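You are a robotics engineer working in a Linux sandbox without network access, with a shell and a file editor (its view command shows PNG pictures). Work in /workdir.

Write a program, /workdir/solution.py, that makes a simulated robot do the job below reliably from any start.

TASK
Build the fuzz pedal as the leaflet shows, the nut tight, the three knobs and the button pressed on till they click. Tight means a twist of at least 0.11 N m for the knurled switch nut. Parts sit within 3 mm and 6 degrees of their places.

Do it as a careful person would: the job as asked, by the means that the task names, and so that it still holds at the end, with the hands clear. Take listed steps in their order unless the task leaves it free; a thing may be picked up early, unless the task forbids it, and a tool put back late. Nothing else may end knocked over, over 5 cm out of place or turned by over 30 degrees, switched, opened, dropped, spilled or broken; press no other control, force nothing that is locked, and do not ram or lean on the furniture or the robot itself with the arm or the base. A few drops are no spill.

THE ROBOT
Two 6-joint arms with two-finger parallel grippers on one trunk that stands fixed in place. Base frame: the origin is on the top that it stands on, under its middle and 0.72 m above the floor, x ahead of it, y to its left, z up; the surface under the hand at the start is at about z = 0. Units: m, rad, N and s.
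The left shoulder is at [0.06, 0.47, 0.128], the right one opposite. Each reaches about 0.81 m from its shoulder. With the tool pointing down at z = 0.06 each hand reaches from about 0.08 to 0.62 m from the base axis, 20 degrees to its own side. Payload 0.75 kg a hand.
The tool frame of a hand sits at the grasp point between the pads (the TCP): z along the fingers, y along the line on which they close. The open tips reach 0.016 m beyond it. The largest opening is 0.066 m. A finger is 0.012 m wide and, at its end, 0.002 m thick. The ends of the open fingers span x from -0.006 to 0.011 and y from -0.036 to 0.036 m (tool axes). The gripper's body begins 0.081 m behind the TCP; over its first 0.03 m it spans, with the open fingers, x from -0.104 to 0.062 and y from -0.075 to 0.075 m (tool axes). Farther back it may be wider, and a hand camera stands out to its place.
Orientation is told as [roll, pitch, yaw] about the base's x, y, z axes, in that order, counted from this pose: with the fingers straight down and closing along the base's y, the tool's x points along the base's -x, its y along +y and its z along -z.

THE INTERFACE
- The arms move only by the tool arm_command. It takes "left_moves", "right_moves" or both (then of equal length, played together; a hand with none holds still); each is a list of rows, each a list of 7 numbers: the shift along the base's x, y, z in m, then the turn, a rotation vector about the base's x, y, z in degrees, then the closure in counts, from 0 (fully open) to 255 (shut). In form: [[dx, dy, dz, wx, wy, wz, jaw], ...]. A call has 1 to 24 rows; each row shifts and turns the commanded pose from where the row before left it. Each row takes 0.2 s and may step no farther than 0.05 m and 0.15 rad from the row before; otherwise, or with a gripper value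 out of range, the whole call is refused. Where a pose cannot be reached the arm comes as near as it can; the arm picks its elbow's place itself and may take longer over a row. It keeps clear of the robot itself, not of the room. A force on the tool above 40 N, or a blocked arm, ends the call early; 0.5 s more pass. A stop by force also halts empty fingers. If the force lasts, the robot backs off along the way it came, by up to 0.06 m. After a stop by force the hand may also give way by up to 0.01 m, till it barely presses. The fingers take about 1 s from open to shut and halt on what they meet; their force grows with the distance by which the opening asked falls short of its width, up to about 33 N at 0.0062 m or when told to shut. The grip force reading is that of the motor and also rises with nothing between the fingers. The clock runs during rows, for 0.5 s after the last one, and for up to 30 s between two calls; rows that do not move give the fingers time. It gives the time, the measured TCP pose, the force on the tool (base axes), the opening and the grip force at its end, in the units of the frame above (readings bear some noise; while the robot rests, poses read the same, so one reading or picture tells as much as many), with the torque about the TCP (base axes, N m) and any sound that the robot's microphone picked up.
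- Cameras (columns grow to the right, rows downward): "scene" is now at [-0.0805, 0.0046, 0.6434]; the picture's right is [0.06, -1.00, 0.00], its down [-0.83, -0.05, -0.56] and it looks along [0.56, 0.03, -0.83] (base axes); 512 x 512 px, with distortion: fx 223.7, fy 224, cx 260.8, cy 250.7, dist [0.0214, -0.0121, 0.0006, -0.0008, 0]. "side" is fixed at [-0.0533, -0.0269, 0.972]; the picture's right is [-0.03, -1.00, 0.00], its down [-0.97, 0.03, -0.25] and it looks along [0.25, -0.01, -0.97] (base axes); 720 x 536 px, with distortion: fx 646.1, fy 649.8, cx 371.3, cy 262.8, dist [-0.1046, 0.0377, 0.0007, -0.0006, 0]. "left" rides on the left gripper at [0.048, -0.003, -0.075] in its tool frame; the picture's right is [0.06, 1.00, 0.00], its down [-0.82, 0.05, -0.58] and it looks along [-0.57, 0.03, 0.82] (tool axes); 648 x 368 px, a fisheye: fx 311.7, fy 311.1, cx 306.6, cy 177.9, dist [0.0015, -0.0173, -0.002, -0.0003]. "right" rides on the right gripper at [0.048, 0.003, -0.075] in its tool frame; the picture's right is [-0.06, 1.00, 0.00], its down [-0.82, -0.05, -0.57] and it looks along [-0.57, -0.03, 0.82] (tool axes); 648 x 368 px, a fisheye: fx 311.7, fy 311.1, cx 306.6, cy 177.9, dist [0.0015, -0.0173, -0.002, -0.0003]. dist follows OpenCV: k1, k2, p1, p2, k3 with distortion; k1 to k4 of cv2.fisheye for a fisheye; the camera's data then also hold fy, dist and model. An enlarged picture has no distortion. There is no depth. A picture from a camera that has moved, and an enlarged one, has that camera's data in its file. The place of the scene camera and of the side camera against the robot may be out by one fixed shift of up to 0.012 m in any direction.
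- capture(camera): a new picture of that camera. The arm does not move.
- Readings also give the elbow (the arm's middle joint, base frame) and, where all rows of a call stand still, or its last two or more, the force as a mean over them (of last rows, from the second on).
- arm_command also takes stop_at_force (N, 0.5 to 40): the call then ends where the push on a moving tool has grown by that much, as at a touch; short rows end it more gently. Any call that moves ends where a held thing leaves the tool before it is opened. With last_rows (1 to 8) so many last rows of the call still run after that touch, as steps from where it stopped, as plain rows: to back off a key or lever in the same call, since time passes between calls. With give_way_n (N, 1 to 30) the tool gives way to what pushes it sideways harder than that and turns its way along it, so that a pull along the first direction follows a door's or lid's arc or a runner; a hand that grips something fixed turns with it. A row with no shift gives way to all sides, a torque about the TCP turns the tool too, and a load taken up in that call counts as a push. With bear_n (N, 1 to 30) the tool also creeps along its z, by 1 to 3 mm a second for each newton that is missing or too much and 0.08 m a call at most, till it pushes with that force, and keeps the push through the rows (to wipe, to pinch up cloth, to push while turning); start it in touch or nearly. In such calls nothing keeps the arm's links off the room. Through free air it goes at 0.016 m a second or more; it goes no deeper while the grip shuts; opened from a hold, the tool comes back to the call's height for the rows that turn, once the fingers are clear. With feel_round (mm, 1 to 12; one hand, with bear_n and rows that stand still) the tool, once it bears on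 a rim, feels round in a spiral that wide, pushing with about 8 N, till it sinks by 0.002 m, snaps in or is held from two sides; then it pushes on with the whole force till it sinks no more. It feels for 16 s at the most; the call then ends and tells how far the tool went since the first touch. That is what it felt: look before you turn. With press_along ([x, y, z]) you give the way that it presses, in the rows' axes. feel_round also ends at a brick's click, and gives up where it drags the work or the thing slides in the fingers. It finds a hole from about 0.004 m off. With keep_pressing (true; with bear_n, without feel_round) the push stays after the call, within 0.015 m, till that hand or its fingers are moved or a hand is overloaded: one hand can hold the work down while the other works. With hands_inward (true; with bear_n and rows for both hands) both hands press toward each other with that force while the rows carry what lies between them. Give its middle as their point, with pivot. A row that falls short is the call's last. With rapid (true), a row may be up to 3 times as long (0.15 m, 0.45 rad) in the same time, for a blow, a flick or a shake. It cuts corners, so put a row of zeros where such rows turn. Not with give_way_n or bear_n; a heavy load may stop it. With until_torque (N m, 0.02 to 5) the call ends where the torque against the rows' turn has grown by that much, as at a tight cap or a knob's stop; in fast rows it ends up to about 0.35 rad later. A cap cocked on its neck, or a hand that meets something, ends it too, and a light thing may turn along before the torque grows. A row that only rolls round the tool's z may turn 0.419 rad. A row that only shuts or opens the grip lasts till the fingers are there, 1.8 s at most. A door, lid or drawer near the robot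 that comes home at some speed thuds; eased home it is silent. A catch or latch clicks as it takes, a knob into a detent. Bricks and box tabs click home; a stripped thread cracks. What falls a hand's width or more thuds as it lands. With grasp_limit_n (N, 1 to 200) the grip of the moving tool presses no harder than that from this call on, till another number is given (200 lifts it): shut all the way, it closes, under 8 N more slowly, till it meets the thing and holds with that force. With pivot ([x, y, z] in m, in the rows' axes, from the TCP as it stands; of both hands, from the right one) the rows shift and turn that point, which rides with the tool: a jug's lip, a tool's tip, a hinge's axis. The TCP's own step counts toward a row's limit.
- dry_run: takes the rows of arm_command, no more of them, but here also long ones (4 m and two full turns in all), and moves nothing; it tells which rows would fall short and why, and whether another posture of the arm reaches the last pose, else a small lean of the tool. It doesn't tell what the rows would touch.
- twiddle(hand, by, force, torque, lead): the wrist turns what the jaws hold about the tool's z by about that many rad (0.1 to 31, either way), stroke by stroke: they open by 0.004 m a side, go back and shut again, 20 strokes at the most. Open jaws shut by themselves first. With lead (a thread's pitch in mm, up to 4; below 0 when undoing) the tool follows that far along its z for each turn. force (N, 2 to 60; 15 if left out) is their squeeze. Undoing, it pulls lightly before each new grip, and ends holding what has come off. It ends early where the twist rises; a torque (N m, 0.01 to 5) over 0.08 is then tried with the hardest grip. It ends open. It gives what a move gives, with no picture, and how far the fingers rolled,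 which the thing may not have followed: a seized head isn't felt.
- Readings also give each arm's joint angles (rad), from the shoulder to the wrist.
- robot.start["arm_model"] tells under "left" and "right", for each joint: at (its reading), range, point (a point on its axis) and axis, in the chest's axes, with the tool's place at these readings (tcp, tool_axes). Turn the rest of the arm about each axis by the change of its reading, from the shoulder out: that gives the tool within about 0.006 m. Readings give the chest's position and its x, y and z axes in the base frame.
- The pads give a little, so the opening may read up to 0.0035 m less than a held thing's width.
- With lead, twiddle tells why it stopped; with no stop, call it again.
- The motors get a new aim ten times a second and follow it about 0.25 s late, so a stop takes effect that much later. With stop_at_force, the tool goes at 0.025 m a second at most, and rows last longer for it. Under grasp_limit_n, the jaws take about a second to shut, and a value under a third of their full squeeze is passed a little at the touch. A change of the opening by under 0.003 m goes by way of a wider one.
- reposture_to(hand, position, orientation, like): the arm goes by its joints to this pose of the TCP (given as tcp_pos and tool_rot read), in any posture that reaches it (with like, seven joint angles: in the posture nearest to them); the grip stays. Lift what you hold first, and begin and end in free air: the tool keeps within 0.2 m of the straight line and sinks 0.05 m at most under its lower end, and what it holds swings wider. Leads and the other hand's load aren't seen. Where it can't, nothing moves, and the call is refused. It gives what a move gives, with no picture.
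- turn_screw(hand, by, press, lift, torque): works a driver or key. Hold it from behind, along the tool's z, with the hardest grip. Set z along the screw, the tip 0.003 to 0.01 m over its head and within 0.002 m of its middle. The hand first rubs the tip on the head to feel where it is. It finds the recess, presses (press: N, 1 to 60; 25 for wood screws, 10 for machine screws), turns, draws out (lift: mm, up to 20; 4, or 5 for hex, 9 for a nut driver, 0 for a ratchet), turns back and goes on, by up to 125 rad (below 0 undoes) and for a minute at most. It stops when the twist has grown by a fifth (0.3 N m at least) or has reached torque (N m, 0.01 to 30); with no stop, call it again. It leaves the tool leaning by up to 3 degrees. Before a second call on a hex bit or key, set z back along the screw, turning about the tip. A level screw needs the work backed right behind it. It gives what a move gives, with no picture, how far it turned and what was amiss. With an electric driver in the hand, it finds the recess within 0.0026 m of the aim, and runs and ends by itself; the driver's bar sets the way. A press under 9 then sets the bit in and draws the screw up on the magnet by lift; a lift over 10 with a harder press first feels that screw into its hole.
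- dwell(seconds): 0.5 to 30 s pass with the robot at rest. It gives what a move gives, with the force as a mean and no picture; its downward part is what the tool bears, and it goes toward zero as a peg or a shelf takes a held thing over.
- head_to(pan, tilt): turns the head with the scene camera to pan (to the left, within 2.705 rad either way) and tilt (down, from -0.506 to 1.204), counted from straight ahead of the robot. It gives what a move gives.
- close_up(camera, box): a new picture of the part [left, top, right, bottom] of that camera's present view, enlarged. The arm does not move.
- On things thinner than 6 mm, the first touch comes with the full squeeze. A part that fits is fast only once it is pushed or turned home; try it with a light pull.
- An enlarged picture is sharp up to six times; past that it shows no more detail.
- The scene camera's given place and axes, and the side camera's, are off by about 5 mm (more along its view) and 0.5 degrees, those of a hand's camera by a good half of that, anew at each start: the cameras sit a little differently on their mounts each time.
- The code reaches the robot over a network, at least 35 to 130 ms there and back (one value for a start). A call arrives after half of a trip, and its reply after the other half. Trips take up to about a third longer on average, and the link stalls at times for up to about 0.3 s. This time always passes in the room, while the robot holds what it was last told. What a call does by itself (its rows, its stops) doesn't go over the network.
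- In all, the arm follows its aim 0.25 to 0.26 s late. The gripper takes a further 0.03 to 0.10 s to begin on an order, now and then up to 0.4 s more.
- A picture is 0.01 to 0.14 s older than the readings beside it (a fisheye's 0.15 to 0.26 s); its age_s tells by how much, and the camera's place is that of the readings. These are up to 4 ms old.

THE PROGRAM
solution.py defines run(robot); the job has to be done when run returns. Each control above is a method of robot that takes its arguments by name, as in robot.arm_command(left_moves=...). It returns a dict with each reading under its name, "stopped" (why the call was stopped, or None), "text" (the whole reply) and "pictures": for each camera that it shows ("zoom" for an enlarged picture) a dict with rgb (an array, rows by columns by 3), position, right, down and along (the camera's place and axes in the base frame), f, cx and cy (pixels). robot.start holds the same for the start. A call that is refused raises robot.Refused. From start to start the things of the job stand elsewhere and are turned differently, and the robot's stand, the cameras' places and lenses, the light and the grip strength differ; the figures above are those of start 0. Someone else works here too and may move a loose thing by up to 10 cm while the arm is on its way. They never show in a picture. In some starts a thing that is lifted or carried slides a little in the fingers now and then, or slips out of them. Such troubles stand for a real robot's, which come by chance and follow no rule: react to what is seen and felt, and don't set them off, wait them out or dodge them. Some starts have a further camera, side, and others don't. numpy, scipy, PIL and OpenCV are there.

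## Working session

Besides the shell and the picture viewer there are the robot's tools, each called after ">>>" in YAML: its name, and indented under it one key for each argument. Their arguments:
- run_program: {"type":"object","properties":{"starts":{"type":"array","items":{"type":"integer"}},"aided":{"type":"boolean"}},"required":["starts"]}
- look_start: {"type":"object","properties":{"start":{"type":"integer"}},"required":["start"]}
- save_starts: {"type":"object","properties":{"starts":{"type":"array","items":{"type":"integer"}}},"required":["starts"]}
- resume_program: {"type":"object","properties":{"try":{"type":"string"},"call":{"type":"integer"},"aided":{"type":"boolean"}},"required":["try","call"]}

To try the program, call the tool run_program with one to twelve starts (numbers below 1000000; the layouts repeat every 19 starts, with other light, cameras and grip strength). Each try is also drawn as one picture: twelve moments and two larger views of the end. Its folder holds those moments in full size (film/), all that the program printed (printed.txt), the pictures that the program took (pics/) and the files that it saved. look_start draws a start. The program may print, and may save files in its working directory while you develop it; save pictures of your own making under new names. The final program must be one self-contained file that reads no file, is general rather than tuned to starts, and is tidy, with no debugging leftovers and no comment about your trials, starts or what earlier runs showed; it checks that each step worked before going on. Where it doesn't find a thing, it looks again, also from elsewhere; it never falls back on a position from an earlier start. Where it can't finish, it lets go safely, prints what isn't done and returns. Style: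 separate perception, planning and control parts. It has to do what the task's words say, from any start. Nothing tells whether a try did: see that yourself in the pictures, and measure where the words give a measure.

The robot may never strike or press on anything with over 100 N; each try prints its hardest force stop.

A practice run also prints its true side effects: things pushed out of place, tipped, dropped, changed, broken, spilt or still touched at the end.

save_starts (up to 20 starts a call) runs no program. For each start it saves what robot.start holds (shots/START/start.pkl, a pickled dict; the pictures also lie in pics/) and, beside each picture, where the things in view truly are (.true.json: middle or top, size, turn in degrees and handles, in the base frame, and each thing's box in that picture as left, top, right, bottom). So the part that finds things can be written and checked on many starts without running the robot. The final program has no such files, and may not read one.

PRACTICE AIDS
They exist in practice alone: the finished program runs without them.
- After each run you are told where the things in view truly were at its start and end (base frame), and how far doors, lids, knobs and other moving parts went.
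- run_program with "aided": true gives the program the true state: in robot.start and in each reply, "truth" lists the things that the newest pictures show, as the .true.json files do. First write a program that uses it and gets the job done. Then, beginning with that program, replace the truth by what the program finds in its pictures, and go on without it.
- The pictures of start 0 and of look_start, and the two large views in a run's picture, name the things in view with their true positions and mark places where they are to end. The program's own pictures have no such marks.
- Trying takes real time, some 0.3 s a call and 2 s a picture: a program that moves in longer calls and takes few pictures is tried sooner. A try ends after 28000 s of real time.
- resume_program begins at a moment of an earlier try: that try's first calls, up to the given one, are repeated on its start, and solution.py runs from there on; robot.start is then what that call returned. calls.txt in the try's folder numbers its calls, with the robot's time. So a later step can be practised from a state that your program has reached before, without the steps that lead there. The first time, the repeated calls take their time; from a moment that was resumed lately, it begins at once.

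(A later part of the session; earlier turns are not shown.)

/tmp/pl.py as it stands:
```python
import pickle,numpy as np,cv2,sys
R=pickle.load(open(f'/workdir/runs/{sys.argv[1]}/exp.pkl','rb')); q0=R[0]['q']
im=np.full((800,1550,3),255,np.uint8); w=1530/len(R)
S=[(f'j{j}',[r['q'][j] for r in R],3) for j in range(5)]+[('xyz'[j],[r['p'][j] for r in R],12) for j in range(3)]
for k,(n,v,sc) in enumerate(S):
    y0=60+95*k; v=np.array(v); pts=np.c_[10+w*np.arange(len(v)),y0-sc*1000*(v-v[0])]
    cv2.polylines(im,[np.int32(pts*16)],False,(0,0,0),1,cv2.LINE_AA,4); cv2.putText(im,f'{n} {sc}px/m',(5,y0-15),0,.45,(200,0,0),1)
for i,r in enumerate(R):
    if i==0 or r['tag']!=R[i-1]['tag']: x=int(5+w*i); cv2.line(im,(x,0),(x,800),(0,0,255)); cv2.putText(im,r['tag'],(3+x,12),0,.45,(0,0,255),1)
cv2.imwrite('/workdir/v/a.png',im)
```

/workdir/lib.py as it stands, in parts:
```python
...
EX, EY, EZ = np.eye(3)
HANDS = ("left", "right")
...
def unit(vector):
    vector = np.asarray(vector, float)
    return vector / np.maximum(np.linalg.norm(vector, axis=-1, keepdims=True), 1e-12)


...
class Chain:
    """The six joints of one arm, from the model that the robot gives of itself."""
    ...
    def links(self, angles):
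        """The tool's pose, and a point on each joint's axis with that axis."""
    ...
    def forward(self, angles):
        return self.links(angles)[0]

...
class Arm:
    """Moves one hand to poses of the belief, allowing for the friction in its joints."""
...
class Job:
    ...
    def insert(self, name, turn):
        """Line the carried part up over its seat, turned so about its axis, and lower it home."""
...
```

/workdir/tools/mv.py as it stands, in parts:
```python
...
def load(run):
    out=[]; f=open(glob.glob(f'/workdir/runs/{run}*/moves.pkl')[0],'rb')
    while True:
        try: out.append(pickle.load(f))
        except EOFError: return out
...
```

```bash
cd /workdir; cat src/80_steps.py
```

```text
# ======================================================================================
# Control: the job
# ======================================================================================

class Job:
    """Builds the pedal one small step at a time, each chosen from what is now believed."""

    PITCH = 1.0 * MM        # of the switch's thread

    def __init__(self, robot):
        self.robot, self.belief = robot, Belief()
        self.arms = {hand: Arm(robot, self.belief, hand) for hand in HANDS}
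        self.arm = self.arms["left"]        # the arm at work; the other one is parked
        self.survey = None
        self.done, self.failed_grips = set(), []
        fixtures = {"post": (pillar((40, 30, 700)), (0, 0, 0)), "post's foot": (pillar((48, 0, 30)), (0, 0, 0))}
        for hand, arm in self.arms.items():
            fixtures[hand + " foot"] = pillar((115, 0, 20), (80, 20, 190)), arm.chain.points[0] * (1, 1, 0)
        for name, (shape, place) in fixtures.items():
            self.belief.shapes[name] = shape
            self.belief.place(name, None, pose(place), spread(0.1 * MM, 0.01 * DEG))

    def remaining(self):
        return [name for name in PARTS if name not in self.done]

    def build(self):
        self.clear_view()
        self.survey = Survey(self.robot, self.belief)
        table = self.survey.table_map()
        self.survey.furnish(table)
        self.survey.update(table)
        self.work()

    def work(self):
        troubled = False
        for _ in range(70):
            if not self.remaining():
                break
            try:
                if troubled:
                    self.recover()
                troubled = False
                self.advance(self.remaining()[0])
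            except (Trouble, self.robot.Refused) as trouble:
                print(f"{trouble}; trying again")
                troubled = True
        self.park(self.arm)

    def advance(self, name):
        """Do whatever the next part now needs."""
        if self.arm.load:
            self.deliver(self.arm.load)
        elif name not in self.belief.shapes or "base" not in self.belief.shapes:
            self.search(name if "base" in self.belief.shapes else "base")
        elif name == "base":
            self.prepare_base()
        elif self.belief.parent[name] != "base":
            self.pick(name)
        elif name == "nut":
            self.screw_nut()
        elif name in CLICKING:
            self.press_home(name)

    # ---- keeping track of things

    def park(self, arm):
        arm.travel(pose((0.27, (1 if arm.hand == "left" else -1) * 0.44, 0.2), DOWN))

    def clear_view(self):
        """From the start: draw each hand back, away from what hangs over the table, and park it."""
        for hand, arm in self.arms.items():
            side = 1 if hand == "left" else -1
            _, y, z = arm.tool[:3, 3]
            if side * y < 0.3:
                arm.travel(pose((0.2, y, z), DOWN))
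                arm.travel(pose((0.2, side * 0.3, 0.2), DOWN))
            self.park(arm)

    def use(self, hand):
        if self.arm.hand != hand:
            self.park(self.arm)
        self.arm = self.arms[hand]
        return self.arm

    def forget(self, name, why):
        """Give up the believed place of a part; returns the trouble to raise."""
        self.belief.attach(name, None)
        self.belief.shapes.pop(name, None)
        self.done.discard(name)
        return Trouble(f"the {PARTS[name].label} {why}")

    def recover(self):
        """After any trouble: get the hand clear and survey the table again."""
        arm = self.arm
        if arm.load and arm.width < 8:
            print(self.forget(arm.load, "has left the fingers"))
        if not arm.load:
            arm.set_jaws(min(max(arm.opening, arm.width + 8), FULL_OPENING), grasp_limit_n=200)
        if arm.tool[2, 3] < 0.12:
            arm.glide(shifted(arm.tool, 0.05 * EZ), still=1)
        self.park(arm)
        self.survey.update(self.survey.table_map())

    def search(self, name):
        """Look for a part with each hand's camera in turn."""
        self.survey.mistaken.clear()
        for hand, (x, y) in itertools.product(HANDS, ((0.17, 0.36), (0.3, 0.3), (0.2, 0.16), (0.2, 0.0))):
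            arm = self.use(hand)
            arm.travel(ready_pose(hand, x, y, 0.14))
            view = arm.camera.close_up([*(arm.camera.centre - 170), *(arm.camera.centre + 170)])
            self.survey.update(TableMap([view], self.belief.pose(arm.camera.name)), arm.camera.name)
            if name in self.belief.shapes:
                return
        raise Trouble(f"the {PARTS[name].label} is nowhere to be seen")

    def inspect(self, name):
        """Look at a loose part from close by."""
        camera = self.arm.camera
        if camera.finger_sightings < 2:
            camera.find_fingers()
        if name in self.survey.rough or not camera.look(name):
            if not camera.recognise(name):
                self.survey.mistaken.append((name, self.belief.pose(name)[:3, 3] * (1, 1, 0)))
                raise self.forget(name, "is not where it was seen")
            self.survey.rough.discard(name)

    def watch(self, name):
        """Look at a part that the hand holds or has just let go, which may have shifted; returns whether it was seen."""
        for shift, turn in ((0.5, 1.5), (3, 8)):
            self.belief.loosen(name, spread(shift * MM, turn * DEG))
            if self.arm.camera.look(name):
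                return True
        return False

    def watch_pedal(self, name):
        """Look at what shows where a part belongs on the pedal, which may have been pushed."""
        marks = ["base"]
        if self.belief.parent.get("shell") == "base" and name != "shell":
            marks = ["shell", "board" if name in SHAFTS else "switch"]
        for doubt in (1, 6):
            self.belief.loosen("base", spread(np.array([doubt, doubt, 0]) * MM, np.array([0, 0, doubt]) * DEG))
            for loose in ("shell", "board") if len(marks) > 1 else ():
                self.belief.loosen(loose, spread(np.array([0.2, 0.2, 0]) * MM, np.array([0, 0, 0.5]) * DEG))
            if marks[0] in self.arm.camera.look(*marks):
                return True
        return False

    def find_pedal(self, name):
        if not self.watch_pedal(name):
            self.belief.shapes.pop("base")
            raise Trouble("the pedal is not where it was seen")

    def lies_flat(self, name):
        frame = self.belief.pose(name)
        flat = pose((*frame[:2, 3], 0), rot(yaw_of(frame) * EZ))
        self.belief.observe(name, None, flat, np.diag(np.array([0, 0, 1 / (0.4 * MM), 1 / (0.2 * DEG), 1 / (0.2 * DEG), 0]) ** 2))

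    # ---- taking and setting down

    def prepare_base(self):
        """Leave the base where it is if both hands can work on it there, else take it up."""
        belief = self.belief
        cost = place_cost(belief, Room(belief, ["base"]), "base", belief.pose("base"))
        if cost > 2 and cost > free_places(belief, "base", 1)[0].cost + 2:
            self.pick("base")
            return
        for hand in sorted(HANDS, key=lambda hand: hand != self.arm.hand):
            self.use(hand).travel(pose(apply(belief.pose("base"), (0, 0, 0.125)), ready_pose(hand)[:3, :3]))
            self.inspect("base")
            self.lies_flat("base")
        belief.shapes["switch"] = switch_shape(Shape(0.8))
        belief.place("switch", "base", pose(), spread(0.05 * MM, 0.05 * DEG))
        self.done.add("base")

    def seat(self, name):
        """Where a part belongs."""
        if name in SHAFTS:
            return self.belief.pose("board") @ inverse(seat_of("board")) @ seat_of(name)
        return self.belief.pose("base") @ seat_of(name)

    def goals(self, name):
        """Where a part may be set down: its seat if its turn has come, or else a place on the mat for a new grip."""
        if name == "base":
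            return free_places(self.belief, name, 12)
        part, tilt = PARTS[name], tilt_of(self.belief.pose(name))
        goals = []
        if name == self.remaining()[0] and "base" in self.belief.shapes and tilt < 40 * DEG:
            any_turn = part.round or (name in SHAFTS and name in self.survey.rough)
            seat = shifted(self.seat(name), part.drop * MM * EZ)
            goals += [Goal(frame, 0, True) for frame in spun(seat, range(0, 360, 15) if any_turn else (0,))]
        for place in free_places(self.belief, name, 2):
            turned = spun(place.frame, range(0, 360, 180 if name in LARGE else 45))
            goals += [Goal(frame, 7 + place.cost) for frame in turned]
            if tilt > 110 * DEG:
                goals += [Goal(frame @ resting(name, roll), 12 + place.cost) for frame in turned for roll in (90, -90)]
        return goals

    def plan_grasp(self, name, other_hand_cost):
        handicaps = {hand: other_hand_cost * (hand != self.arm.hand) for hand in HANDS}
        grasp = choose_grasp(self.belief, name, self.goals(name), handicaps, self.failed_grips)
        if grasp is None:
            self.survey.rough.add(name)
            raise Trouble(f"there is no way to take the {PARTS[name].label}")
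        return grasp

    def pick(self, name):
        belief = self.belief
        grasp = self.plan_grasp(name, 0.2)
        for _ in range(2):
            arm = self.use(grasp.hand)
            arm.opening = grasp.opening
            arm.travel(backed(belief.pose(name) @ grasp.tool, 0.075))
            self.inspect(name)
            grasp = self.plan_grasp(name, 2.0)
            if grasp.hand == arm.hand:
                break
        arm = self.use(grasp.hand)
        arm.opening = grasp.opening
        clear = apply(inverse(grasp.tool), belief.shapes[name].corners())[:, 2].min() * -1 + 0.024
        arm.travel(backed(belief.pose(name) @ grasp.tool, clear + 0.01))
        self.inspect(name)
        arm.settle(backed(belief.pose(name) @ grasp.tool, clear), 1.2 * MM, 4 * MM, 1.5 * DEG)
        arm.press(backed(belief.pose(name) @ grasp.tool, 0.002))
        self.watch(name)
        arm.settle(belief.pose(name) @ grasp.tool, 1.0 * MM, 1.3 * MM, 1.2 * DEG, tries=5)
        self.failed_grips.append(arm.tool)
        arm.set_jaws(0)
        if abs(arm.width - grasp.width + 1) > 3.5:
            arm.opening = grasp.opening
            raise self.forget(name, "is not well between the fingers")
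        belief.attach(name, arm.hand)
        belief.loosen(name, spread(1.0 * MM, 3 * DEG))
        if arm.glide(shifted(arm.tool, 0.04 * EZ), 0.08, still=1) or arm.width < 8:
            raise Trouble(f"the {PARTS[name].label} did not come up")
        self.failed_grips.pop()

    def deliver(self, name):
        """Take the carried part to its seat or, where this grip does not allow that, to a free place."""
        arm, belief = self.arm, self.belief
        seen = self.watch(name)
        goals = [goal for goal in self.goals(name) if seen or not goal.is_seat]
        goal = choose_goal(Room(belief), belief.true_chain(arm.hand), belief.pose(arm.hand, name), round(arm.width), goals, {})[1]
        if goal is None:
            self.set_down(name, shifted(belief.pose(name), -apply(belief.pose(name), belief.shapes[name].corners())[:, 2].min() * EZ))
        elif goal.is_seat:
            self.insert(name, yaw_of(inverse(self.seat(name)) @ goal.frame))
        else:
            self.set_down(name, goal.frame)

    def holding_at(self, frame, height):
        """The tool pose that holds the carried part this high over a pose."""
        return shifted(frame, height * EZ) @ inverse(self.belief.pose(self.arm.load, self.arm.hand))

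    def height_over(self, frame):
        return self.belief.pose(self.arm.load)[2, 3] - frame[2, 3]

    def lower(self, frame, lowest):
        """Bring the carried part down in short steps, till it clicks, is held up, or has been aimed at the lowest height."""
        aim, clicks = self.height_over(frame), self.arm.clicks
        while aim > lowest and self.height_over(frame) - aim < 0.0045 and self.arm.clicks == clicks:
            aim = max(aim - 0.004, lowest)
            self.arm.press(self.holding_at(frame, aim))

    def release(self, name, parent):
        arm = self.arm
        arm.set_jaws(min(arm.width + 7, FULL_OPENING))
        self.belief.attach(name, parent)
        arm.glide(backed(arm.tool, 0.045), 0.08, still=1)

    def set_down(self, name, frame):
        self.arm.travel(self.holding_at(frame, 0.035))
        self.watch(name)
        self.arm.glide(self.holding_at(frame, 0.008), still=1)
        self.lower(frame, -0.015)
        self.release(name, None)
        self.belief.loosen(name, spread(2 * MM, 5 * DEG))
        self.belief.shapes[name] = plain_shape(name)
        self.survey.rough.add(name)
        self.inspect(name)

    # ---- fitting

    def insert(self, name, turn):
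        """Line the carried part up over its seat, turned so about its axis, and lower it home."""
        arm, part = self.arm, PARTS[name]

        def seat():
            return self.seat(name) @ pose(rotation=rot(turn * EZ))

        hover = self.holding_at(seat(), max(part.entry + 20, 70 - part.seat[2]) * MM)
        if name == "shell":     # it would hide the base from the camera
            arm.travel(shifted(hover, 0.065 * hover[:3, 1] * np.sign(hover[:2, 1] @ (arm.chain.points[0] - hover[:3, 3])[:2])))
        else:
            arm.travel(hover)
        self.find_pedal(name)
        self.watch(name)
        if name == "shell":
            arm.glide(self.holding_at(seat(), 0.064), 0.1)
        height = (part.entry + 3) * MM
        arm.press(self.holding_at(seat(), height + 0.003))
        for attempt in range(6):
            self.watch_pedal(name)
            if not self.watch(name):
                raise Trouble(f"the {part.label} has shifted in the fingers")
            arm.settle(self.holding_at(seat(), height), 0.7 * MM, 2 * MM, 0.8 * DEG, tries=6)
            clicks = arm.clicks
            self.lower(seat(), (part.drop or -8) * MM)
            self.watch(name)
            if arm.clicks > clicks or self.height_over(seat()) < (part.drop + 2.5) * MM:
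                break
            height = self.height_over(seat()) + 0.003
            arm.press(self.holding_at(seat(), height + 0.001))
        else:
            raise Trouble(f"the {part.label} does not go on")
        self.release(name, "base")
        self.check_seat(name, arm.clicks > clicks)

    def misfit(self, name):
        """How far a part is beside its seat, above it, and turned from it."""
        between = inverse(self.seat(name)) @ self.belief.pose(name)
        angle = tilt_of(between) if PARTS[name].round else np.linalg.norm(rotvec(between[:3, :3]))
        return np.hypot(*between[:2, 3]), between[2, 3], angle

    def check_seat(self, name, clicked):
        """See whether a part that was let go sits as it should; if not, it counts as loose again."""
        belief, part = self.belief, PARTS[name]
        self.find_pedal(name)
        if part.drop:
            sink = belief.pose(name)[2, 3] - self.seat(name)[2, 3] - (0.0055 if name == "nut" else 0)
            belief.restate(name, inverse(belief.pose(name)) @ shifted(belief.pose(name), -sink * EZ))
            belief.loosen(name, spread(np.array([1, 1, 4]) * MM, 4 * DEG))
        if not self.watch(name):
            raise self.forget(name, "is not to be seen on the pedal")
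        aside, above, angle = self.misfit(name)
        allowed = {"nut": 7.5, **dict.fromkeys(CLICKING, 5)}.get(name, 1.8) * MM
        if not clicked and (aside > 2.6 * MM or above > allowed or angle > (8 if part.round else 5) * DEG):
            belief.attach(name, None)
            print(f"the {part.label} does not sit right; taking it up again")
        elif clicked or name not in ("nut", *CLICKING):
            self.done.add(name)

    def upright_tool(self, name, height):
        """The hand that best stands upright on a part's axis with its pads at this height over the seat, and its pose."""
        room, options = Room(self.belief, [name, "base", "switch"]), []
        for hand, frame in itertools.product(HANDS, spun(shifted(self.seat(name), height * EZ), range(0, 360, 30))):
            tool = frame @ pose(rotation=DOWN) @ pose(-PADS)
            cost = stance_cost(room, self.belief.true_chain(hand), tool, 30 * (name == "nut"), 0.04 * EZ)
            options.append((cost + 0.5 * (hand != self.arm.hand), hand, tool))
        return min(options, key=lambda entry: entry[0])[1:]

    def press_home(self, name):
        """Press on a knob or the button with the shut fingertips till it clicks."""
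        hand, tool = self.upright_tool(name, PARTS[name].shape.bounds()[1][2] + 0.005)
        arm = self.use(hand)
        arm.opening = 2
        arm.travel(backed(tool, 0.025))
        self.find_pedal(name)
        hand, tool = self.upright_tool(name, PARTS[name].shape.bounds()[1][2] + 0.005)
        arm.settle(backed(tool, 0.005))
        clicks = arm.clicks
        for force in (8, 15, 25):
            if arm.clicks == clicks:
                arm.send([], still=12, bear_n=force)
        arm.opening = 40
        arm.glide(backed(arm.tool, 0.035), still=1)
        self.find_pedal(name)
        if arm.clicks > clicks or (self.watch(name) and self.misfit(name)[1] < 1.2 * MM):
            self.done.add(name)
        else:
            self.belief.attach(name, None)

    # ---- the nut

    def nut_stance(self):
        """The tool pose, at the present turn of the hand, for a grip low on the nut."""
        place = np.r_[self.seat("nut")[:2, 3], self.belief.pose("nut")[2, 3] + 0.0185]
        return pose(place, rot(yaw_of(self.arm.tool @ pose(rotation=DOWN)) * EZ) @ DOWN)

    def take_nut(self):
        """Wind the wrist back and bring the open fingers round the nut; returns how high it stands over its seat."""
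        arm = self.arm
        arm.wind_back()
        self.find_pedal("nut")
        self.belief.loosen("nut", spread(np.array([0, 0, 1]) * MM, 0))
        if not self.watch("nut"):
            raise Trouble("the nut is not to be seen")
        arm.settle(self.nut_stance(), 0.8 * MM, 1.0 * MM, 1.0 * DEG, tries=6)
        return self.belief.pose("nut")[2, 3] - self.belief.pose("shell")[2, 3] - 0.0315

    def screw_nut(self):
        """Run the nut down its thread with a light grip, then tighten it."""
        hand, tool = self.upright_tool("nut", 0.014)
        arm = self.use(hand)
        arm.opening = 30
        arm.travel(backed(tool, 0.03))
        arm.wind_back()
        self.find_pedal("nut")
        arm.settle(shifted(self.nut_stance(), 0.012 * EZ), 1.2 * MM, 4 * MM)
        arm.press(shifted(self.nut_stance(), 0.002 * EZ))
        for _ in range(12):
            gap = self.take_nut()
            if gap < 0.55 * MM:
                break
            arm.set_jaws(0, grasp_limit_n=15)
            arm.roll(min(5.4, 2 * np.pi * (gap - 0.25 * MM) / self.PITCH))
            arm.set_jaws(30, grasp_limit_n=200)
        else:
            raise Trouble("the nut does not run down")
        for _ in range(3):
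            tight = self.tighten()
            if tight:
                self.done.add("nut")
                break
            self.take_nut()
        arm.glide(shifted(arm.tool, 0.04 * EZ), still=1)

    def tighten(self):
        """One stroke with the full grip, bearing down so that the pedal stays put; returns whether the twist was reached."""
        arm, bearing = self.arm, {"bear_n": 14, "keep_pressing": True}
        arm.set_jaws(0)
        arm.send([], still=8, **bearing)
        twists, tight = [], False
        while not tight and len(twists) < 21:
            arm.roll(0.25, 0.05, **bearing)
            twists.append(arm.twist)
            tight = len(twists) > 3 and np.median(twists[-3:]) > max(np.median(twists[:3]) + 0.2, 0.37)
        arm.send([], still=3, bear_n=2)
        arm.set_jaws(30)
        arm.press(shifted(arm.tool, 0.003 * EZ))
        return tight


def run(robot):
    job = Job(robot)
    try:
        job.build()
    except (Trouble, robot.Refused) as trouble:
        print(trouble)
    left_over = [PARTS[name].label for name in job.remaining()]
    print("not done: " + ", ".join(left_over) if left_over else "the pedal is built")
```

```bash
cd /workdir; cat tools/harness.py tools/lg.sh tools/mv.py tools/ed.py tools/mont.py build.sh
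```

```text
"""Dev-only: logging, overlays, checkpoints."""
import sys, os, pickle, time, traceback; sys.path.insert(0,'/workdir'); sys.path.insert(0,'/workdir/tools')
import lib
from lib import *
from viz import overlay
np.set_printoptions(linewidth=200,suppress=True,precision=2)
TRUE={'base':'pedal base','battery':'block battery','board':'circuit board','shell':'pedal shell','washer':'nylon washer','nut':'knurled switch nut','button':'footswitch button','red':'red pedal knob','cream':'cream pedal knob','blue':'blue pedal knob'}
LOG=open('log.txt','w'); os.makedirs('ov',exist_ok=True)
def log(*a): print(f'[{P.n}]',*a,file=LOG,flush=True)
class Proxy:
    n=0; truth={}; t=0
    def bind(s,robot): s.r=robot; s.start=robot.start; s.Refused=robot.Refused; s.note(robot.start); return s
    def note(s,r):
        s.t=r.get('t',s.t)
        for t in r.get('truth') or []:
            if isinstance(t,dict): s.truth[t['name']]=t
    def __getattr__(s,k):
        if k.startswith('__') or k in('r','start','Refused'): raise AttributeError(k)
        def call(**kw):
            r=getattr(s.r,k)(**kw); s.n+=1; s.note(r)
            if k not in('close_up','capture'):
                h=kw.get('hand') or ('left' if 'left_moves' in kw else 'right'); rows=kw.get(h+'_moves')
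                o={a:b for a,b in kw.items() if not a.endswith('moves')}
                extra=[l for l in r['text'].split('\n') if l.strip() and not l.startswith(('t:','left_','right_','chest','head pan','left joints','right joints'))]
                log(f"t={r['t']:.0f}",k if k!='arm_command' else '',h[0],len(rows or ()),(np.sum(rows,0)[:3]*1000).round(1) if rows else '',o or '','p',(np.array(r[h+'_tcp_pos'])*1000).round(1),'F',r[h+'_force'],'Tz',r[h+'_torque'][2],'w',round(r[h+'_gripper_width']*1000,1),r[h+'_finger_force'],r['stopped'] or '',' | '.join(extra)[:400])
            return r
        return call
    def __reduce__(s): return (getP,())
P=Proxy()
def getP(): return P
def mmdeg(e): return np.r_[e[:3]/MM,e[3:]/DEG].round(1)
_fit=HandCamera.fit; _look=HandCamera.look; ITEMS=[]
def fit(self,view,name,*a,**k):
    t=time.time(); prior=self.belief.pose(name,self.name); sd=np.sqrt(np.diag(self.belief.doubt(name,self.name))); bl=self.blockers(name); f=_fit(self,view,name,*a,**k)
    log('   fit',name,f'{f.score:.2f} {f.support:.0f} chi {self.surprise(name,f):.0f} f{view.f:.0f}','innov',mmdeg(offset(prior,f.seen)),'sd',mmdeg(sd),f'{time.time()-t:.1f}s')
    if ITEMS and ITEMS[0][0] is not view: ITEMS.clear()
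    ITEMS.append((view,self.belief.shapes[name],f.seen,bl,f'{name} {f.score:.2f}'))
    cv2.imwrite(f'ov/{P.n:03d}.jpg',overlay(view,[i[1:4] for i in ITEMS],text=f'{P.n} '+' '.join(i[4] for i in ITEMS)))
    return f
HandCamera.fit=fit
_cg=lib.choose_grasp
def cg(belief,name,*a,**k):
    t=time.time(); g=_cg(belief,name,*a,**k)
    log("   grasp",name,None if g is None else (g.hand,f"cost {g.cost:.1f} open {g.opening:.0f} z in part",g.tool[:3,2].round(2),"cam side",(belief.pose(name)@g.tool)[:2,0].round(1)),f"{time.time()-t:.1f}s"); return g
lib.choose_grasp=cg
MOVES=[]; _send=Arm.send
def send(self,aims,still=0,**o):
    rec=dict(h=self.hand,q0=self.angles.copy(),a0=self.aim.copy(),aims=np.array(aims),still=still,o=o,load=self.load,sag=self.sag.copy(),n=P.n)
    try: return _send(self,aims,still,**o)
    finally:
        rec.update(q1=self.angles.copy(),F=self.force,stop=self.reply['stopped']); pickle.dump(rec,MOVEF); MOVEF.flush()
MOVEF=open('moves.pkl','wb'); Arm.send=send
def checkpoint(job,tag,extra=None):
    st=P.start; P.start=None
    pickle.dump((job,extra,P.n),open(f'cp_{tag}.pkl','wb')); P.start=st; log('== checkpoint',tag); print('cp',tag,P.n)
def restore(run,tag):
    job,extra,P.n=pickle.load(open(f'/workdir/runs/{run}/cp_{tag}.pkl','rb')); return job,extra
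def true_pose(name):
    t=P.truth[TRUE[name]]; T=pose(t['centre'],rot(EZ*t['yaw']*DEG)); return T@pose([-.001*(name=='battery'),0,-t['size'][2]/2]),t['tilt']
def fake_survey(job,names=None):
    P.head_to(pan=0.0,tilt=1.1); P.capture(camera='scene'); B=job.belief; rng=np.random.default_rng(0)
    for n in names or PARTS:
        if TRUE[n] not in P.truth: print('no truth',n); continue
        T,tilt=true_pose(n); B.shapes[n]=PARTS[n].shape; B.place(n,None,T,spread(3*MM,np.array([1+tilt,1+tilt,3])*DEG))
    if names: return
    ex=spread(.1*MM,.01*DEG)
    for n,k,sh in(('knob tray','knob board',tray_shape(170,130)),('case tray','case board',tray_shape(200,180))):
        t=P.truth[k]; B.shapes[n]=sh; B.place(n,None,pose([*t['centre'][:2],0],rot(EZ*t['yaw']*DEG)),ex)
    B.shapes['mic']=pillar((33,215,350),(28,350,470)); B.place('mic',None,pose([*P.truth['boom microphone']['centre'][:2],0]),ex)
    B.shapes['leaflets']=leaflet_shape(); B.place('leaflets',None,pose([P.truth['pedal leaflet']['centre'][0]-.1,0,0]),ex)
def rel(job,n):
    B=job.belief; return mmdeg(offset(B.pose('base')@seat_of(n),B.pose(n)))
def true_rel(n):
    return mmdeg(offset(true_pose('base')[0]@seat_of(n),true_pose(n)[0])),true_pose(n)[1],P.truth[TRUE[n]]['foot_top_z']
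def calib(job):
    B=job.belief
    for h in HANDS: log('   calib',h,'bias',(B.local[h+' bias']*1000).round(),'flange',mmdeg(offset(pose(),B.local[h])),'sd',mmdeg(np.sqrt(np.diag(B.covariance[B.block[h],B.block[h]]))),'cam',(B.local[h+' camera'][:3,3]*1000).round(1))
# ---- tracing of the job
def trace(cls,*names):
    for n in names:
        def mk(n,f):
            def g(self,*a,**k):
                log('>>',n,*[x for x in a if isinstance(x,str)]); r=f(self,*a,**k)
                if isinstance(r,(bool,np.bool_,float)): log('<<',n,r if isinstance(r,(bool,np.bool_)) else round(r*1000,2))
                return r
            return g
        setattr(cls,n,mk(n,getattr(cls,n)))
trace(Job,'pick','deliver','set_down','insert','press_home','screw_nut','take_nut','tighten','recover','search','prepare_base')
trace(HandCamera,'recognise','has_colour')
def wrapm(cls,n):
    def deco(h):
        f=getattr(cls,n); setattr(cls,n,lambda self,*a,**k:h(f,self,*a,**k))
    return deco
def tr(n):
    try: e,t,z=true_rel(n); return f'true {e} tilt {t}'
    except KeyError: return ''
@wrapm(Job,'lower')
def _(f,s,frame,lowest):
    n=s.arm.load; log('   lower from',mmdeg(offset(frame,s.belief.pose(n)))); f(s,frame,lowest); log('   lower to',mmdeg(offset(frame,s.belief.pose(n))))
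@wrapm(Job,'check_seat')
def _(f,s,n,clicked):
    try: f(s,n,clicked)
    finally: log('== seat',n,'clicked',clicked,mmdeg(offset(s.seat(n),s.belief.pose(n))),tr(n),n in s.done)
@wrapm(Job,'advance')
def _(f,s,n):
    st=P.start; P.start=None; pickle.dump((s,None,P.n),open(f'cp_{P.n}.pkl','wb')); P.start=st; log('== step',n,f't={P.t:.0f}')
    try: f(s,n)
    except Exception as e: log('!! trouble',repr(e)); raise
@wrapm(HandCamera,'any_way_round')
def _(f,s,view,n):
    t=time.time(); r=f(s,view,n); log('   any way',n,f'{r.score:.2f} tilt {tilt_of(s.belief.pose(s.name)@r.seen)/DEG:.0f} {time.time()-t:.1f}s')
    cv2.imwrite(f'ov/{P.n:03d}w.jpg',overlay(view,[(s.belief.shapes[n],r.seen,s.blockers(n))],text=f'{P.n} any {n} {r.score:.2f}')); return r
_pt=lib.pointer_turn
def pt(*a): r=_pt(*a); log('   pointer',np.round(r,2)); return r
lib.pointer_turn=pt
@wrapm(Survey,'update')
def _(f,s,table,*a):
    t=time.time(); f(s,table,*a); B=s.belief
    im=np.clip(np.exp(table.colour[...,2:]+np.dstack([table.colour[...,1],0*table.colour[...,0],table.colour[...,0]]))*100,0,255).astype(np.uint8)*table.known[...,None]
    im=np.ascontiguousarray(im[::-1,::-1]); out=[]
    for n in PARTS:
        if n in B.shapes:
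            m=apply(B.pose(n),B.shapes[n].middle()); c=table.cells(m[None])[0]; cv2.putText(im,n,(int(1039-c[1]),int(539-c[0])),0,.45,(0,255,255),1)
            if TRUE[n] in P.truth: out.append(f"{n} {((m-P.truth[TRUE[n]]['centre'])*1000).round().astype(int)}")
        else: out.append(n+' MISSING')
    cv2.imwrite(f'ov/{P.n:03d}map.jpg',im); log('   survey',*out,f'{time.time()-t:.1f}s')
_print=print
def lprint(*a): _print(f'[{P.n}]',*a); log('PRINT',*a)
lib.print=lprint
def dev_run(robot,resume=None):
    P.bind(robot); t=time.time()
    try:
        if resume:
            job,_=restore(*resume); job.work(); print(job.remaining())
        else: lib.run(P)
    except Exception: print(traceback.format_exc()[-900:]); log(traceback.format_exc())
    print(f'calls {P.n} t {P.t:.0f} real {time.time()-t:.0f}')
#!/bin/bash
# lg.sh run [from to] : events only, or full log between calls
d=$(ls -d /workdir/runs/$1* | head -1)
if [ -z "$2" ]; then grep -E "== seat|PRINT|!!|any way|<< (take_nut|tighten)|lower to|grasp |>> (set_down|press_home|search)|pointer" $d/log.txt | cut -c1-170 | head -${N:-70}
else awk -v a=$2 -v b=$3 '{n=substr($1,2,length($1)-2)+0; if(n>=a&&n<=b)print}' $d/log.txt | sed -E 's/ +/ /g; s/\[ /[/g; s/ \]/]/g' | cut -c1-${W:-170}; fi
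import pickle,sys,glob,numpy as np
np.set_printoptions(linewidth=220,suppress=True,precision=1)
def load(run):
    out=[]; f=open(glob.glob(f'/workdir/runs/{run}*/moves.pkl')[0],'rb')
    while True:
        try: out.append(pickle.load(f))
        except EOFError: return out
if __name__=='__main__':
    a,b=int(sys.argv[2]),int(sys.argv[3])
    for m in load(sys.argv[1]):
        if a<=m['n']+1<=b and len(m['aims']):
            A=m['aims'][-1]; f=lambda v:' '.join(f'{x:6.1f}' for x in v*1000)
            print(m['n']+1,m['h'][0],len(m['aims']),'dA',f((A-m['a0'])[:5]),'| dq',f((m['q1']-m['q0'])[:5]),'| e',f((A-m['q1'])[:5]),'| q',m['q1'][1:3].round(2))
def sub(p,*pairs):
    p='/workdir/'+p; s=open(p).read()
    for a,b in pairs:
        assert a in s,(p,a[:60]); s=s.replace(a,b)
    open(p,'w').write(s)
def between(p,a,b,new):
    p='/workdir/'+p; s=open(p).read(); i=s.index(a); j=s.index(b,i) if b else len(s); open(p,'w').write(s[:i]+new+s[j:])
import sys, cv2, numpy as np
def mont(files,out,cols=2,scale=1.0,label=True):
    ims=[cv2.imread(f) for f in files]
    ims=[cv2.resize(i,None,fx=scale,fy=scale,interpolation=cv2.INTER_AREA if scale<1 else cv2.INTER_CUBIC) for i in ims]
    h=max(i.shape[0] for i in ims); w=max(i.shape[1] for i in ims)
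    rows=(len(ims)+cols-1)//cols
    M=np.zeros((rows*h,cols*w,3),np.uint8)
    for k,i in enumerate(ims):
        y,x=(k//cols)*h,(k%cols)*w
        M[y:y+i.shape[0],x:x+i.shape[1]]=i
        if label: cv2.putText(M,'/'.join(files[k].split('/')[-1:]),(x+3,y+14),0,0.45,(0,255,255),1)
    cv2.imwrite(out,M)
if __name__=='__main__':
    mont(sys.argv[4:],sys.argv[1],int(sys.argv[2]),float(sys.argv[3]))
#!/bin/bash
cd /workdir; cat src/*.py > lib.py; python3 -c "import lib" && if [ "$1" = s ]; then cp lib.py solution.py; fi
```

```bash
cd /workdir; python3 /tmp/pl.py 027_start7
```

```text
(no output)
```

View /workdir/v/a.png

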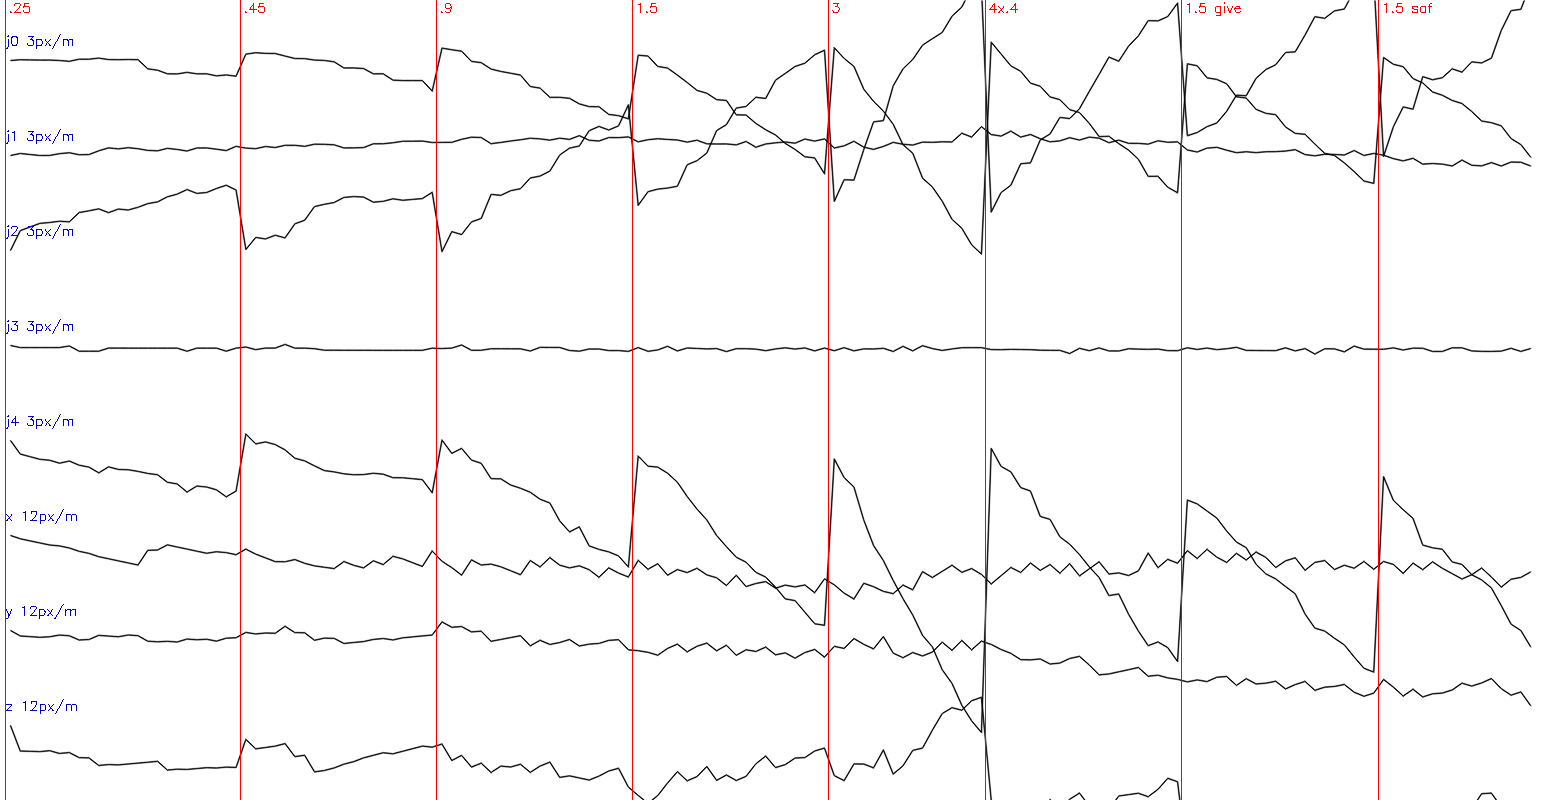

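```bash
cd /workdir; cat > /tmp/f.py <<'E'
import sys,pickle,glob,numpy as np
sys.path.insert(0,'/workdir/tools'); sys.path.insert(0,'/workdir')
from mv import load
from lib import *
np.set_printoptions(linewidth=200,suppress=True,precision=2)
st=pickle.load(open('shots/7/start.pkl','rb')) if glob.glob('shots/7/start.pkl') else pickle.load(open(glob.glob('shots/*/start.pkl')[0],'rb'))
ch={h:Chain(st,h) for h in HANDS}
M=load('022')
for h in HANDS:
    X=[]
    for m in M:
        if m['h']!=h or not len(m['aims']) or m['stop']: continue
        T,p,a=ch[h].links(m['q1']); T0=ch[h].forward(m['q0'])
        d=T[:3,3]-T0[:3,3]; r=np.hypot(*(T[:2,3]-p[0,:2]))
        if abs(d[2])>0.002 and np.hypot(*d[:2])<0.004: X.append((m['n'],d[2]*1e3,r,m['F'][2],m['load'] is not None,(m['q1']-m['q0'])[1]*1e3))
    X=np.array(X)
    dn=X[X[:,1]<0]; up=X[X[:,1]>0]
    print(h,'down',len(dn),np.percentile(dn[:,3],[5,25,50,75,95]),'up',len(up),np.percentile(up[:,3],[5,25,50,75,95]))
    print([(int(x[0]),round(x[2],2),float(x[3])) for x in dn if x[3]>6.5])
E
python3 /tmp/f.py; grep -n "stopped\|force on" runs/022_start7/log.txt | cut -c1-220 | head
```

```text
left down 34 [-0.35  3.7   4.35  5.    9.15] up 17 [-9.24 -8.5  -7.   -1.    0.44]
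[(155, np.float64(0.43), 8.0), (166, np.float64(0.43), 12.1), (172, np.float64(0.43), 7.1), (182, np.float64(0.43), 11.3), (197, np.float64(0.43), 8.0)]
right down 38 [-2.52  1.32  3.4   5.35 10.76] up 26 [-7.38 -6.28 -2.8   0.12  2.22]
[(291, np.float64(0.55), 9.5), (292, np.float64(0.55), 15.1), (317, np.float64(0.2), 19.1), (336, np.float64(0.2), 10.0)]
383:[319] t=363  r 2 [-0.2  0.2 -3.9]  p [ 261.5 -437.9   16.3] F [-2.0, 0.6, 5.3] Tz -0.03 w 19.6 33.5 stopped in row 2 (right hand): the force on the tool passed its limit at 48 N (the readings are from after the stop)
384:[319] !! trouble Trouble('the right hand was stopped: stopped in row 2 (right hand): the force on the tool passed its limit at 48 N (the readings are from after the stop); the commanded pose is now the measured one')
385:[319] PRINT the right hand was stopped: stopped in row 2 (right hand): the force on the tool passed its limit at 48 N (the readings are from after the stop); the commanded pose is now the measured one; trying again
403:[339] t=379  r 2 [-1.5 -1.3 -6.6]  p [ 261.2 -436.    16.2] F [-4.2, -0.4, 4.1] Tz 0.01 w 19.5 32.7 stopped in row 2 (right hand): the force on the tool passed its limit at 60 N (the readings are from after the stop)
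404:[339] !! trouble Trouble('the right hand was stopped: stopped in row 2 (right hand): the force on the tool passed its limit at 60 N (the readings are from after the stop); the commanded pose is now the measured one')
405:[339] PRINT the right hand was stopped: stopped in row 2 (right hand): the force on the tool passed its limit at 60 N (the readings are from after the stop); the commanded pose is now the measured one; trying again
```

```bash
cd /workdir; W=150 tools/lg.sh 022 268 296 | grep -v ">>\|<<"
```

```text
[268] t=321 r 6 [0.8 3.4 50.4] p [259.1 -77.6 66.7] F [1.0, 1.0, -7.3] Tz 0.04 w 19.6 32.7 
[268] == step washer t=321
[269] fit washer 0.78 97 chi 0 f1739 innov [-0.6 -0. -0.1 -0.1 0.2 0.] sd [1.3 1.3 1.3 3.4 3.4 7.4] 0.3s
[270] t=325 r 15 [-42.3 130.2 15.7] p [220.1 54.1 91.5] F [-5.9, -18.2, -2.3] Tz -0.03 w 19.6 32.3 
[271] fit shell 0.78 176 chi 3 f492 innov [-0.2 1.1 1.1 -0.3 0.9 0.3] sd [2.6 2.5 1.8 0.6 0.7 1.3] 0.3s
[272] fit switch 0.64 27 chi 4 f1610 innov [-1.1 0.5 0.9 0.5 0.4 -0.3] sd [3.5 0.5 0.8 0.4 0.4 5.1] 0.1s
[273] fit washer 0.80 99 chi 0 f1737 innov [-0. -0. -0.1 0. -0.1 -0.] sd [0.6 0.5 0.6 1.5 1.5 7.6] 0.2s
[274] t=328 r 4 [-1.1 0.3 -2.5] p [218.8 56.9 87.7] F [4.0, 9.2, 3.1] Tz -0.02 w 19.6 33.0 
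[275] fit shell 0.77 165 chi 1 f494 innov [0.2 0.2 0.3 0. -0.3 0.1] sd [1.7 1.6 0.9 0.3 0.3 1.2] 0.2s
[276] fit switch 0.69 29 chi 1 f1590 innov [-0.2 -0.1 0.6 -0. -0. -0.] sd [3.5 0.4 0.6 0.2 0.3 5.1] 0.0s
[277] fit washer 0.83 103 chi 0 f1733 innov [-0. 0. 0. 0.1 -0. 0.] sd [0.5 0.5 0.6 1.5 1.5 7.7] 0.2s
[278] t=330 r 4 [3.2 -0.8 -1.4] p [219.9 56.2 82.7] F [3.6, 12.8, 1.9] Tz -0.01 w 19.6 32.8 
[279] t=331 r 2 [-3.6 -2.9 -16.4] p [219.4 53.2 78.3] F [0.5, 1.3, 3.5] Tz 0.0 w 19.6 33.2 
[279] lower from [-0.4 -0.7 26.7 0.1 0.2 0.3]
[280] t=332 r 2 [-0.1 1.6 -5.1] p [217.7 55. 72.1] F [0.2, 2.9, 4.6] Tz 0.0 w 19.6 33.1 
[281] t=333 r 2 [2.4 0.8 10.3] p [218.5 55.5 71.6] F [1.7, 6.1, 0.6] Tz -0.01 w 19.6 33.5 
[282] t=334 r 2 [1.3 -0.2 -2.1] p [219.1 55.7 71.6] F [1.6, 6.1, 1.9] Tz 0.02 w 19.6 32.7 
[282] lower to [2.1 0.3 20.2 -0.1 -0.2 0.]
[283] fit washer 0.85 94 chi 0 f1733 innov [-0.1 0. 0.1 -0.1 0.3 0.] sd [0.5 0.5 0.6 1.5 1.5 7.9] 0.2s
[284] t=335 r 2 [-1.8 -1.5 7.5] p [217.6 53.5 71.4] F [2.4, 7.1, -2.7] Tz -0.03 w 19.6 33.3 
[285] fit shell 0.73 95 chi 1 f477 innov [0.5 -0.1 0.1 0.2 0.2 0.3] sd [1.8 1.6 1.1 0.3 0.3 1.2] 0.2s
[286] fit switch 0.00 0 chi 0 f1652 innov [0. 0. 0. 0. 0. 0.] sd [3.5 0.4 0.6 0.2 0.3 5.1] 0.0s
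[287] fit washer 0.79 98 chi 0 f1733 innov [0. -0. -0. -0.1 -0. 0.] sd [0.5 0.5 0.6 1.5 1.5 8.] 0.1s
[288] t=336 r 2 [0.7 2.2 -0.7] p [217.5 53.7 71.9] F [-1.0, -3.8, -3.1] Tz 0.0 w 19.6 33.4 
[289] t=337 r 2 [2.7 1.2 5.6] p [218.6 55. 75.] F [-1.6, -4.5, -5.5] Tz -0.04 w 19.6 32.7 
[290] t=338 r 2 [0.7 -0.5 -0.2] p [219.4 54.5 75.1] F [-2.4, -4.5, -4.9] Tz -0.02 w 19.6 33.1 
[290] lower from [0.1 -0.3 23.8 -0.2 0.4 -0.1]
[291] t=339 r 2 [-0.8 -0.5 -6.2] p [220.5 56.3 73.8] F [5.0, 15.3, 4.7] Tz 0.03 w 19.6 32.6 
[292] t=341 r 4 [-2.3 -0.8 -18.2] p [220. 56.7 70.1] F [2.7, 7.3, 9.5] Tz 0.05 w 19.6 33.3 
[293] t=342 r 4 [2. -0.6 -3.8] p [219.4 56.1 67.1] F [1.7, 5.9, 15.1] Tz 0.05 w 19.6 33.3 
[293] lower to [1.9 0.3 15.9 -0.1 -0.9 0.1]
[294] fit washer 0.12 13 chi 15 f1733 innov [0.2 -2.1 0.1 -1.7 1.3 0.] sd [0.5 0.5 0.6 1.5 1.5 8.1] 0.1s
[295] fit washer 0.21 19 chi 22 f1336 innov [0.4 3.4 4.7 -8.3 34. -0.1] sd [3. 3. 3.1 8.1 8.1 11.4] 0.2s
[296] t=344 r 2 [0.6 2.1 25.1] p [218.9 54.5 69.7] F [-0.5, -2.9, -6.5] Tz -0.01 w 19.6 33.7 
```

```bash
cd /workdir; cat > /tmp/g.py <<'E'
import sys,pickle,glob,numpy as np
sys.path.insert(0,'/workdir/tools'); sys.path.insert(0,'/workdir')
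from mv import load
from lib import *
from scipy.optimize import minimize
np.set_printoptions(linewidth=200,suppress=True,precision=2)
st=pickle.load(open(glob.glob('shots/*/start.pkl')[0],'rb'))
ch={h:Chain(st,h) for h in HANDS}
M=sum((load(r) for r in sys.argv[1:]),[])
def sim(h,F,gain,thr=1.0e-3):
    sag=np.zeros(6); out=[]
    for m in M:
        if m['h']!=h or not len(m['aims']): continue
        if m['stop'] or m['o'].get('bear_n'): continue
        q=m['q0'].copy(); sense=np.zeros(6)
        for A in m['aims']:
            q2=np.clip(q,A-sag-F,A-sag+F); sense=np.where(q2!=q,np.sign(q2-q),sense); q=q2
        small=np.abs(m['q1']-m['q0']).max()<0.06
        contact=m['F'][2]>6.5
        if small and not contact:
            T,p,a=ch[h].links(m['q1']); J=np.cross(a,T[:3,3]-p).T; e=m['q1']-q; d=J@e; rad=unit((T[:3,3]-p[0])*(1,1,0))
            out.append([*e,d@rad,d@np.cross(EZ,rad),d[2],m['q1'][2]*1e-3])
        if not contact:
            lead=m['aims'][-1]-m['q1']; dq=m['q1']-m['q0']
            s=np.where(small,np.sign(dq)*(np.abs(dq)>thr),sense)
            sag=np.where(s!=0,sag+gain*(lead-F*s-sag),sag)
            sag=np.clip(sag,lead-F,lead+F)
    return np.array(out)*1e3
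F0=Arm.FRICTION
for h in HANDS:
    for g in (0,.3,.6,1):
        o=sim(h,F0,g); print(h,g,len(o),np.sqrt((o[:,:9]**2).mean(0)))
    best=F0.copy()
    for j in range(5):
        r=[]
        for s in (.4,.6,.8,1,1.2,1.5,2):
            F=F0.copy(); F[j]*=s; r.append(np.sqrt((sim(h,F,.5)[:,j]**2).mean()))
        print('  j',j,np.array(r))
    o=sim(h,F0,.5)
    for lo,hi in((0,1.3),(1.3,1.7),(1.7,4)):
        k=(o[:,9]>lo)&(o[:,9]<=hi); print('  elbow',lo,hi,k.sum(),np.sqrt((o[k,:9]**2).mean(0)) if k.any() else '')
E
python3 /tmp/g.py 022
```

```text
left 0 51 [1.85 3.8  4.95 2.99 5.08 3.91 1.13 0.54 2.1 ]
left 0.3 51 [1.76 2.65 4.45 2.76 4.72 3.83 0.97 0.5  1.51]
left 0.6 51 [1.84 2.54 3.99 2.77 4.5  3.81 0.86 0.58 1.28]
left 1 51 [2.04 2.73 3.68 2.89 4.93 3.83 0.86 0.71 1.19]
  j 0 [2.53 2.13 1.87 1.8  1.86 2.1  2.2 ]
  j 1 [3.89 3.12 2.61 2.54 2.85 3.12 3.85]
  j 2 [5.41 4.95 4.53 4.14 3.88 3.66 3.83]
  j 3 [3.54 3.14 2.85 2.74 2.75 2.93 3.3 ]
  j 4 [5.04 4.82 4.63 4.53 4.5  4.62 5.2 ]
  elbow 0 1.3 3 [1.77 0.49 3.08 1.57 3.69 3.66 0.12 0.74 0.79]
  elbow 1.3 1.7 32 [1.45 2.54 4.47 3.05 4.99 3.06 0.83 0.46 1.48]
  elbow 1.7 4 16 [2.36 2.77 3.59 2.2  3.6  4.98 1.08 0.66 1.1 ]
right 0 82 [3.81 6.21 5.1  3.6  4.2  5.71 1.33 0.85 2.  ]
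right 0.3 82 [3.78 5.76 4.96 3.7  4.12 5.72 1.29 0.82 1.91]
right 0.6 82 [3.94 6.61 4.75 4.03 4.11 6.24 1.38 0.83 1.93]
right 1 82 [4.31 8.92 4.6  4.9  4.63 7.16 1.54 0.94 2.21]
  j 0 [4.03 3.86 3.78 3.87 4.03 4.27 4.52]
  j 1 [ 5.85  3.65  4.17  6.25  8.66  9.97 10.28]
  j 2 [6.6  5.95 5.34 4.8  4.42 4.03 3.82]
  j 3 [3.45 3.38 3.53 3.88 4.36 4.95 5.37]
  j 4 [4.43 4.15 4.06 4.09 4.25 4.6  5.1 ]
  elbow 0 1.3 12 [1.8  3.59 9.12 3.31 6.44 3.8  1.46 0.71 3.21]
  elbow 1.3 1.7 8 [3.03 2.98 6.2  4.87 4.21 6.76 1.6  1.02 1.36]
  elbow 1.7 4 62 [4.24 6.93 3.07 3.84 3.43 6.22 1.28 0.81 1.61]
```

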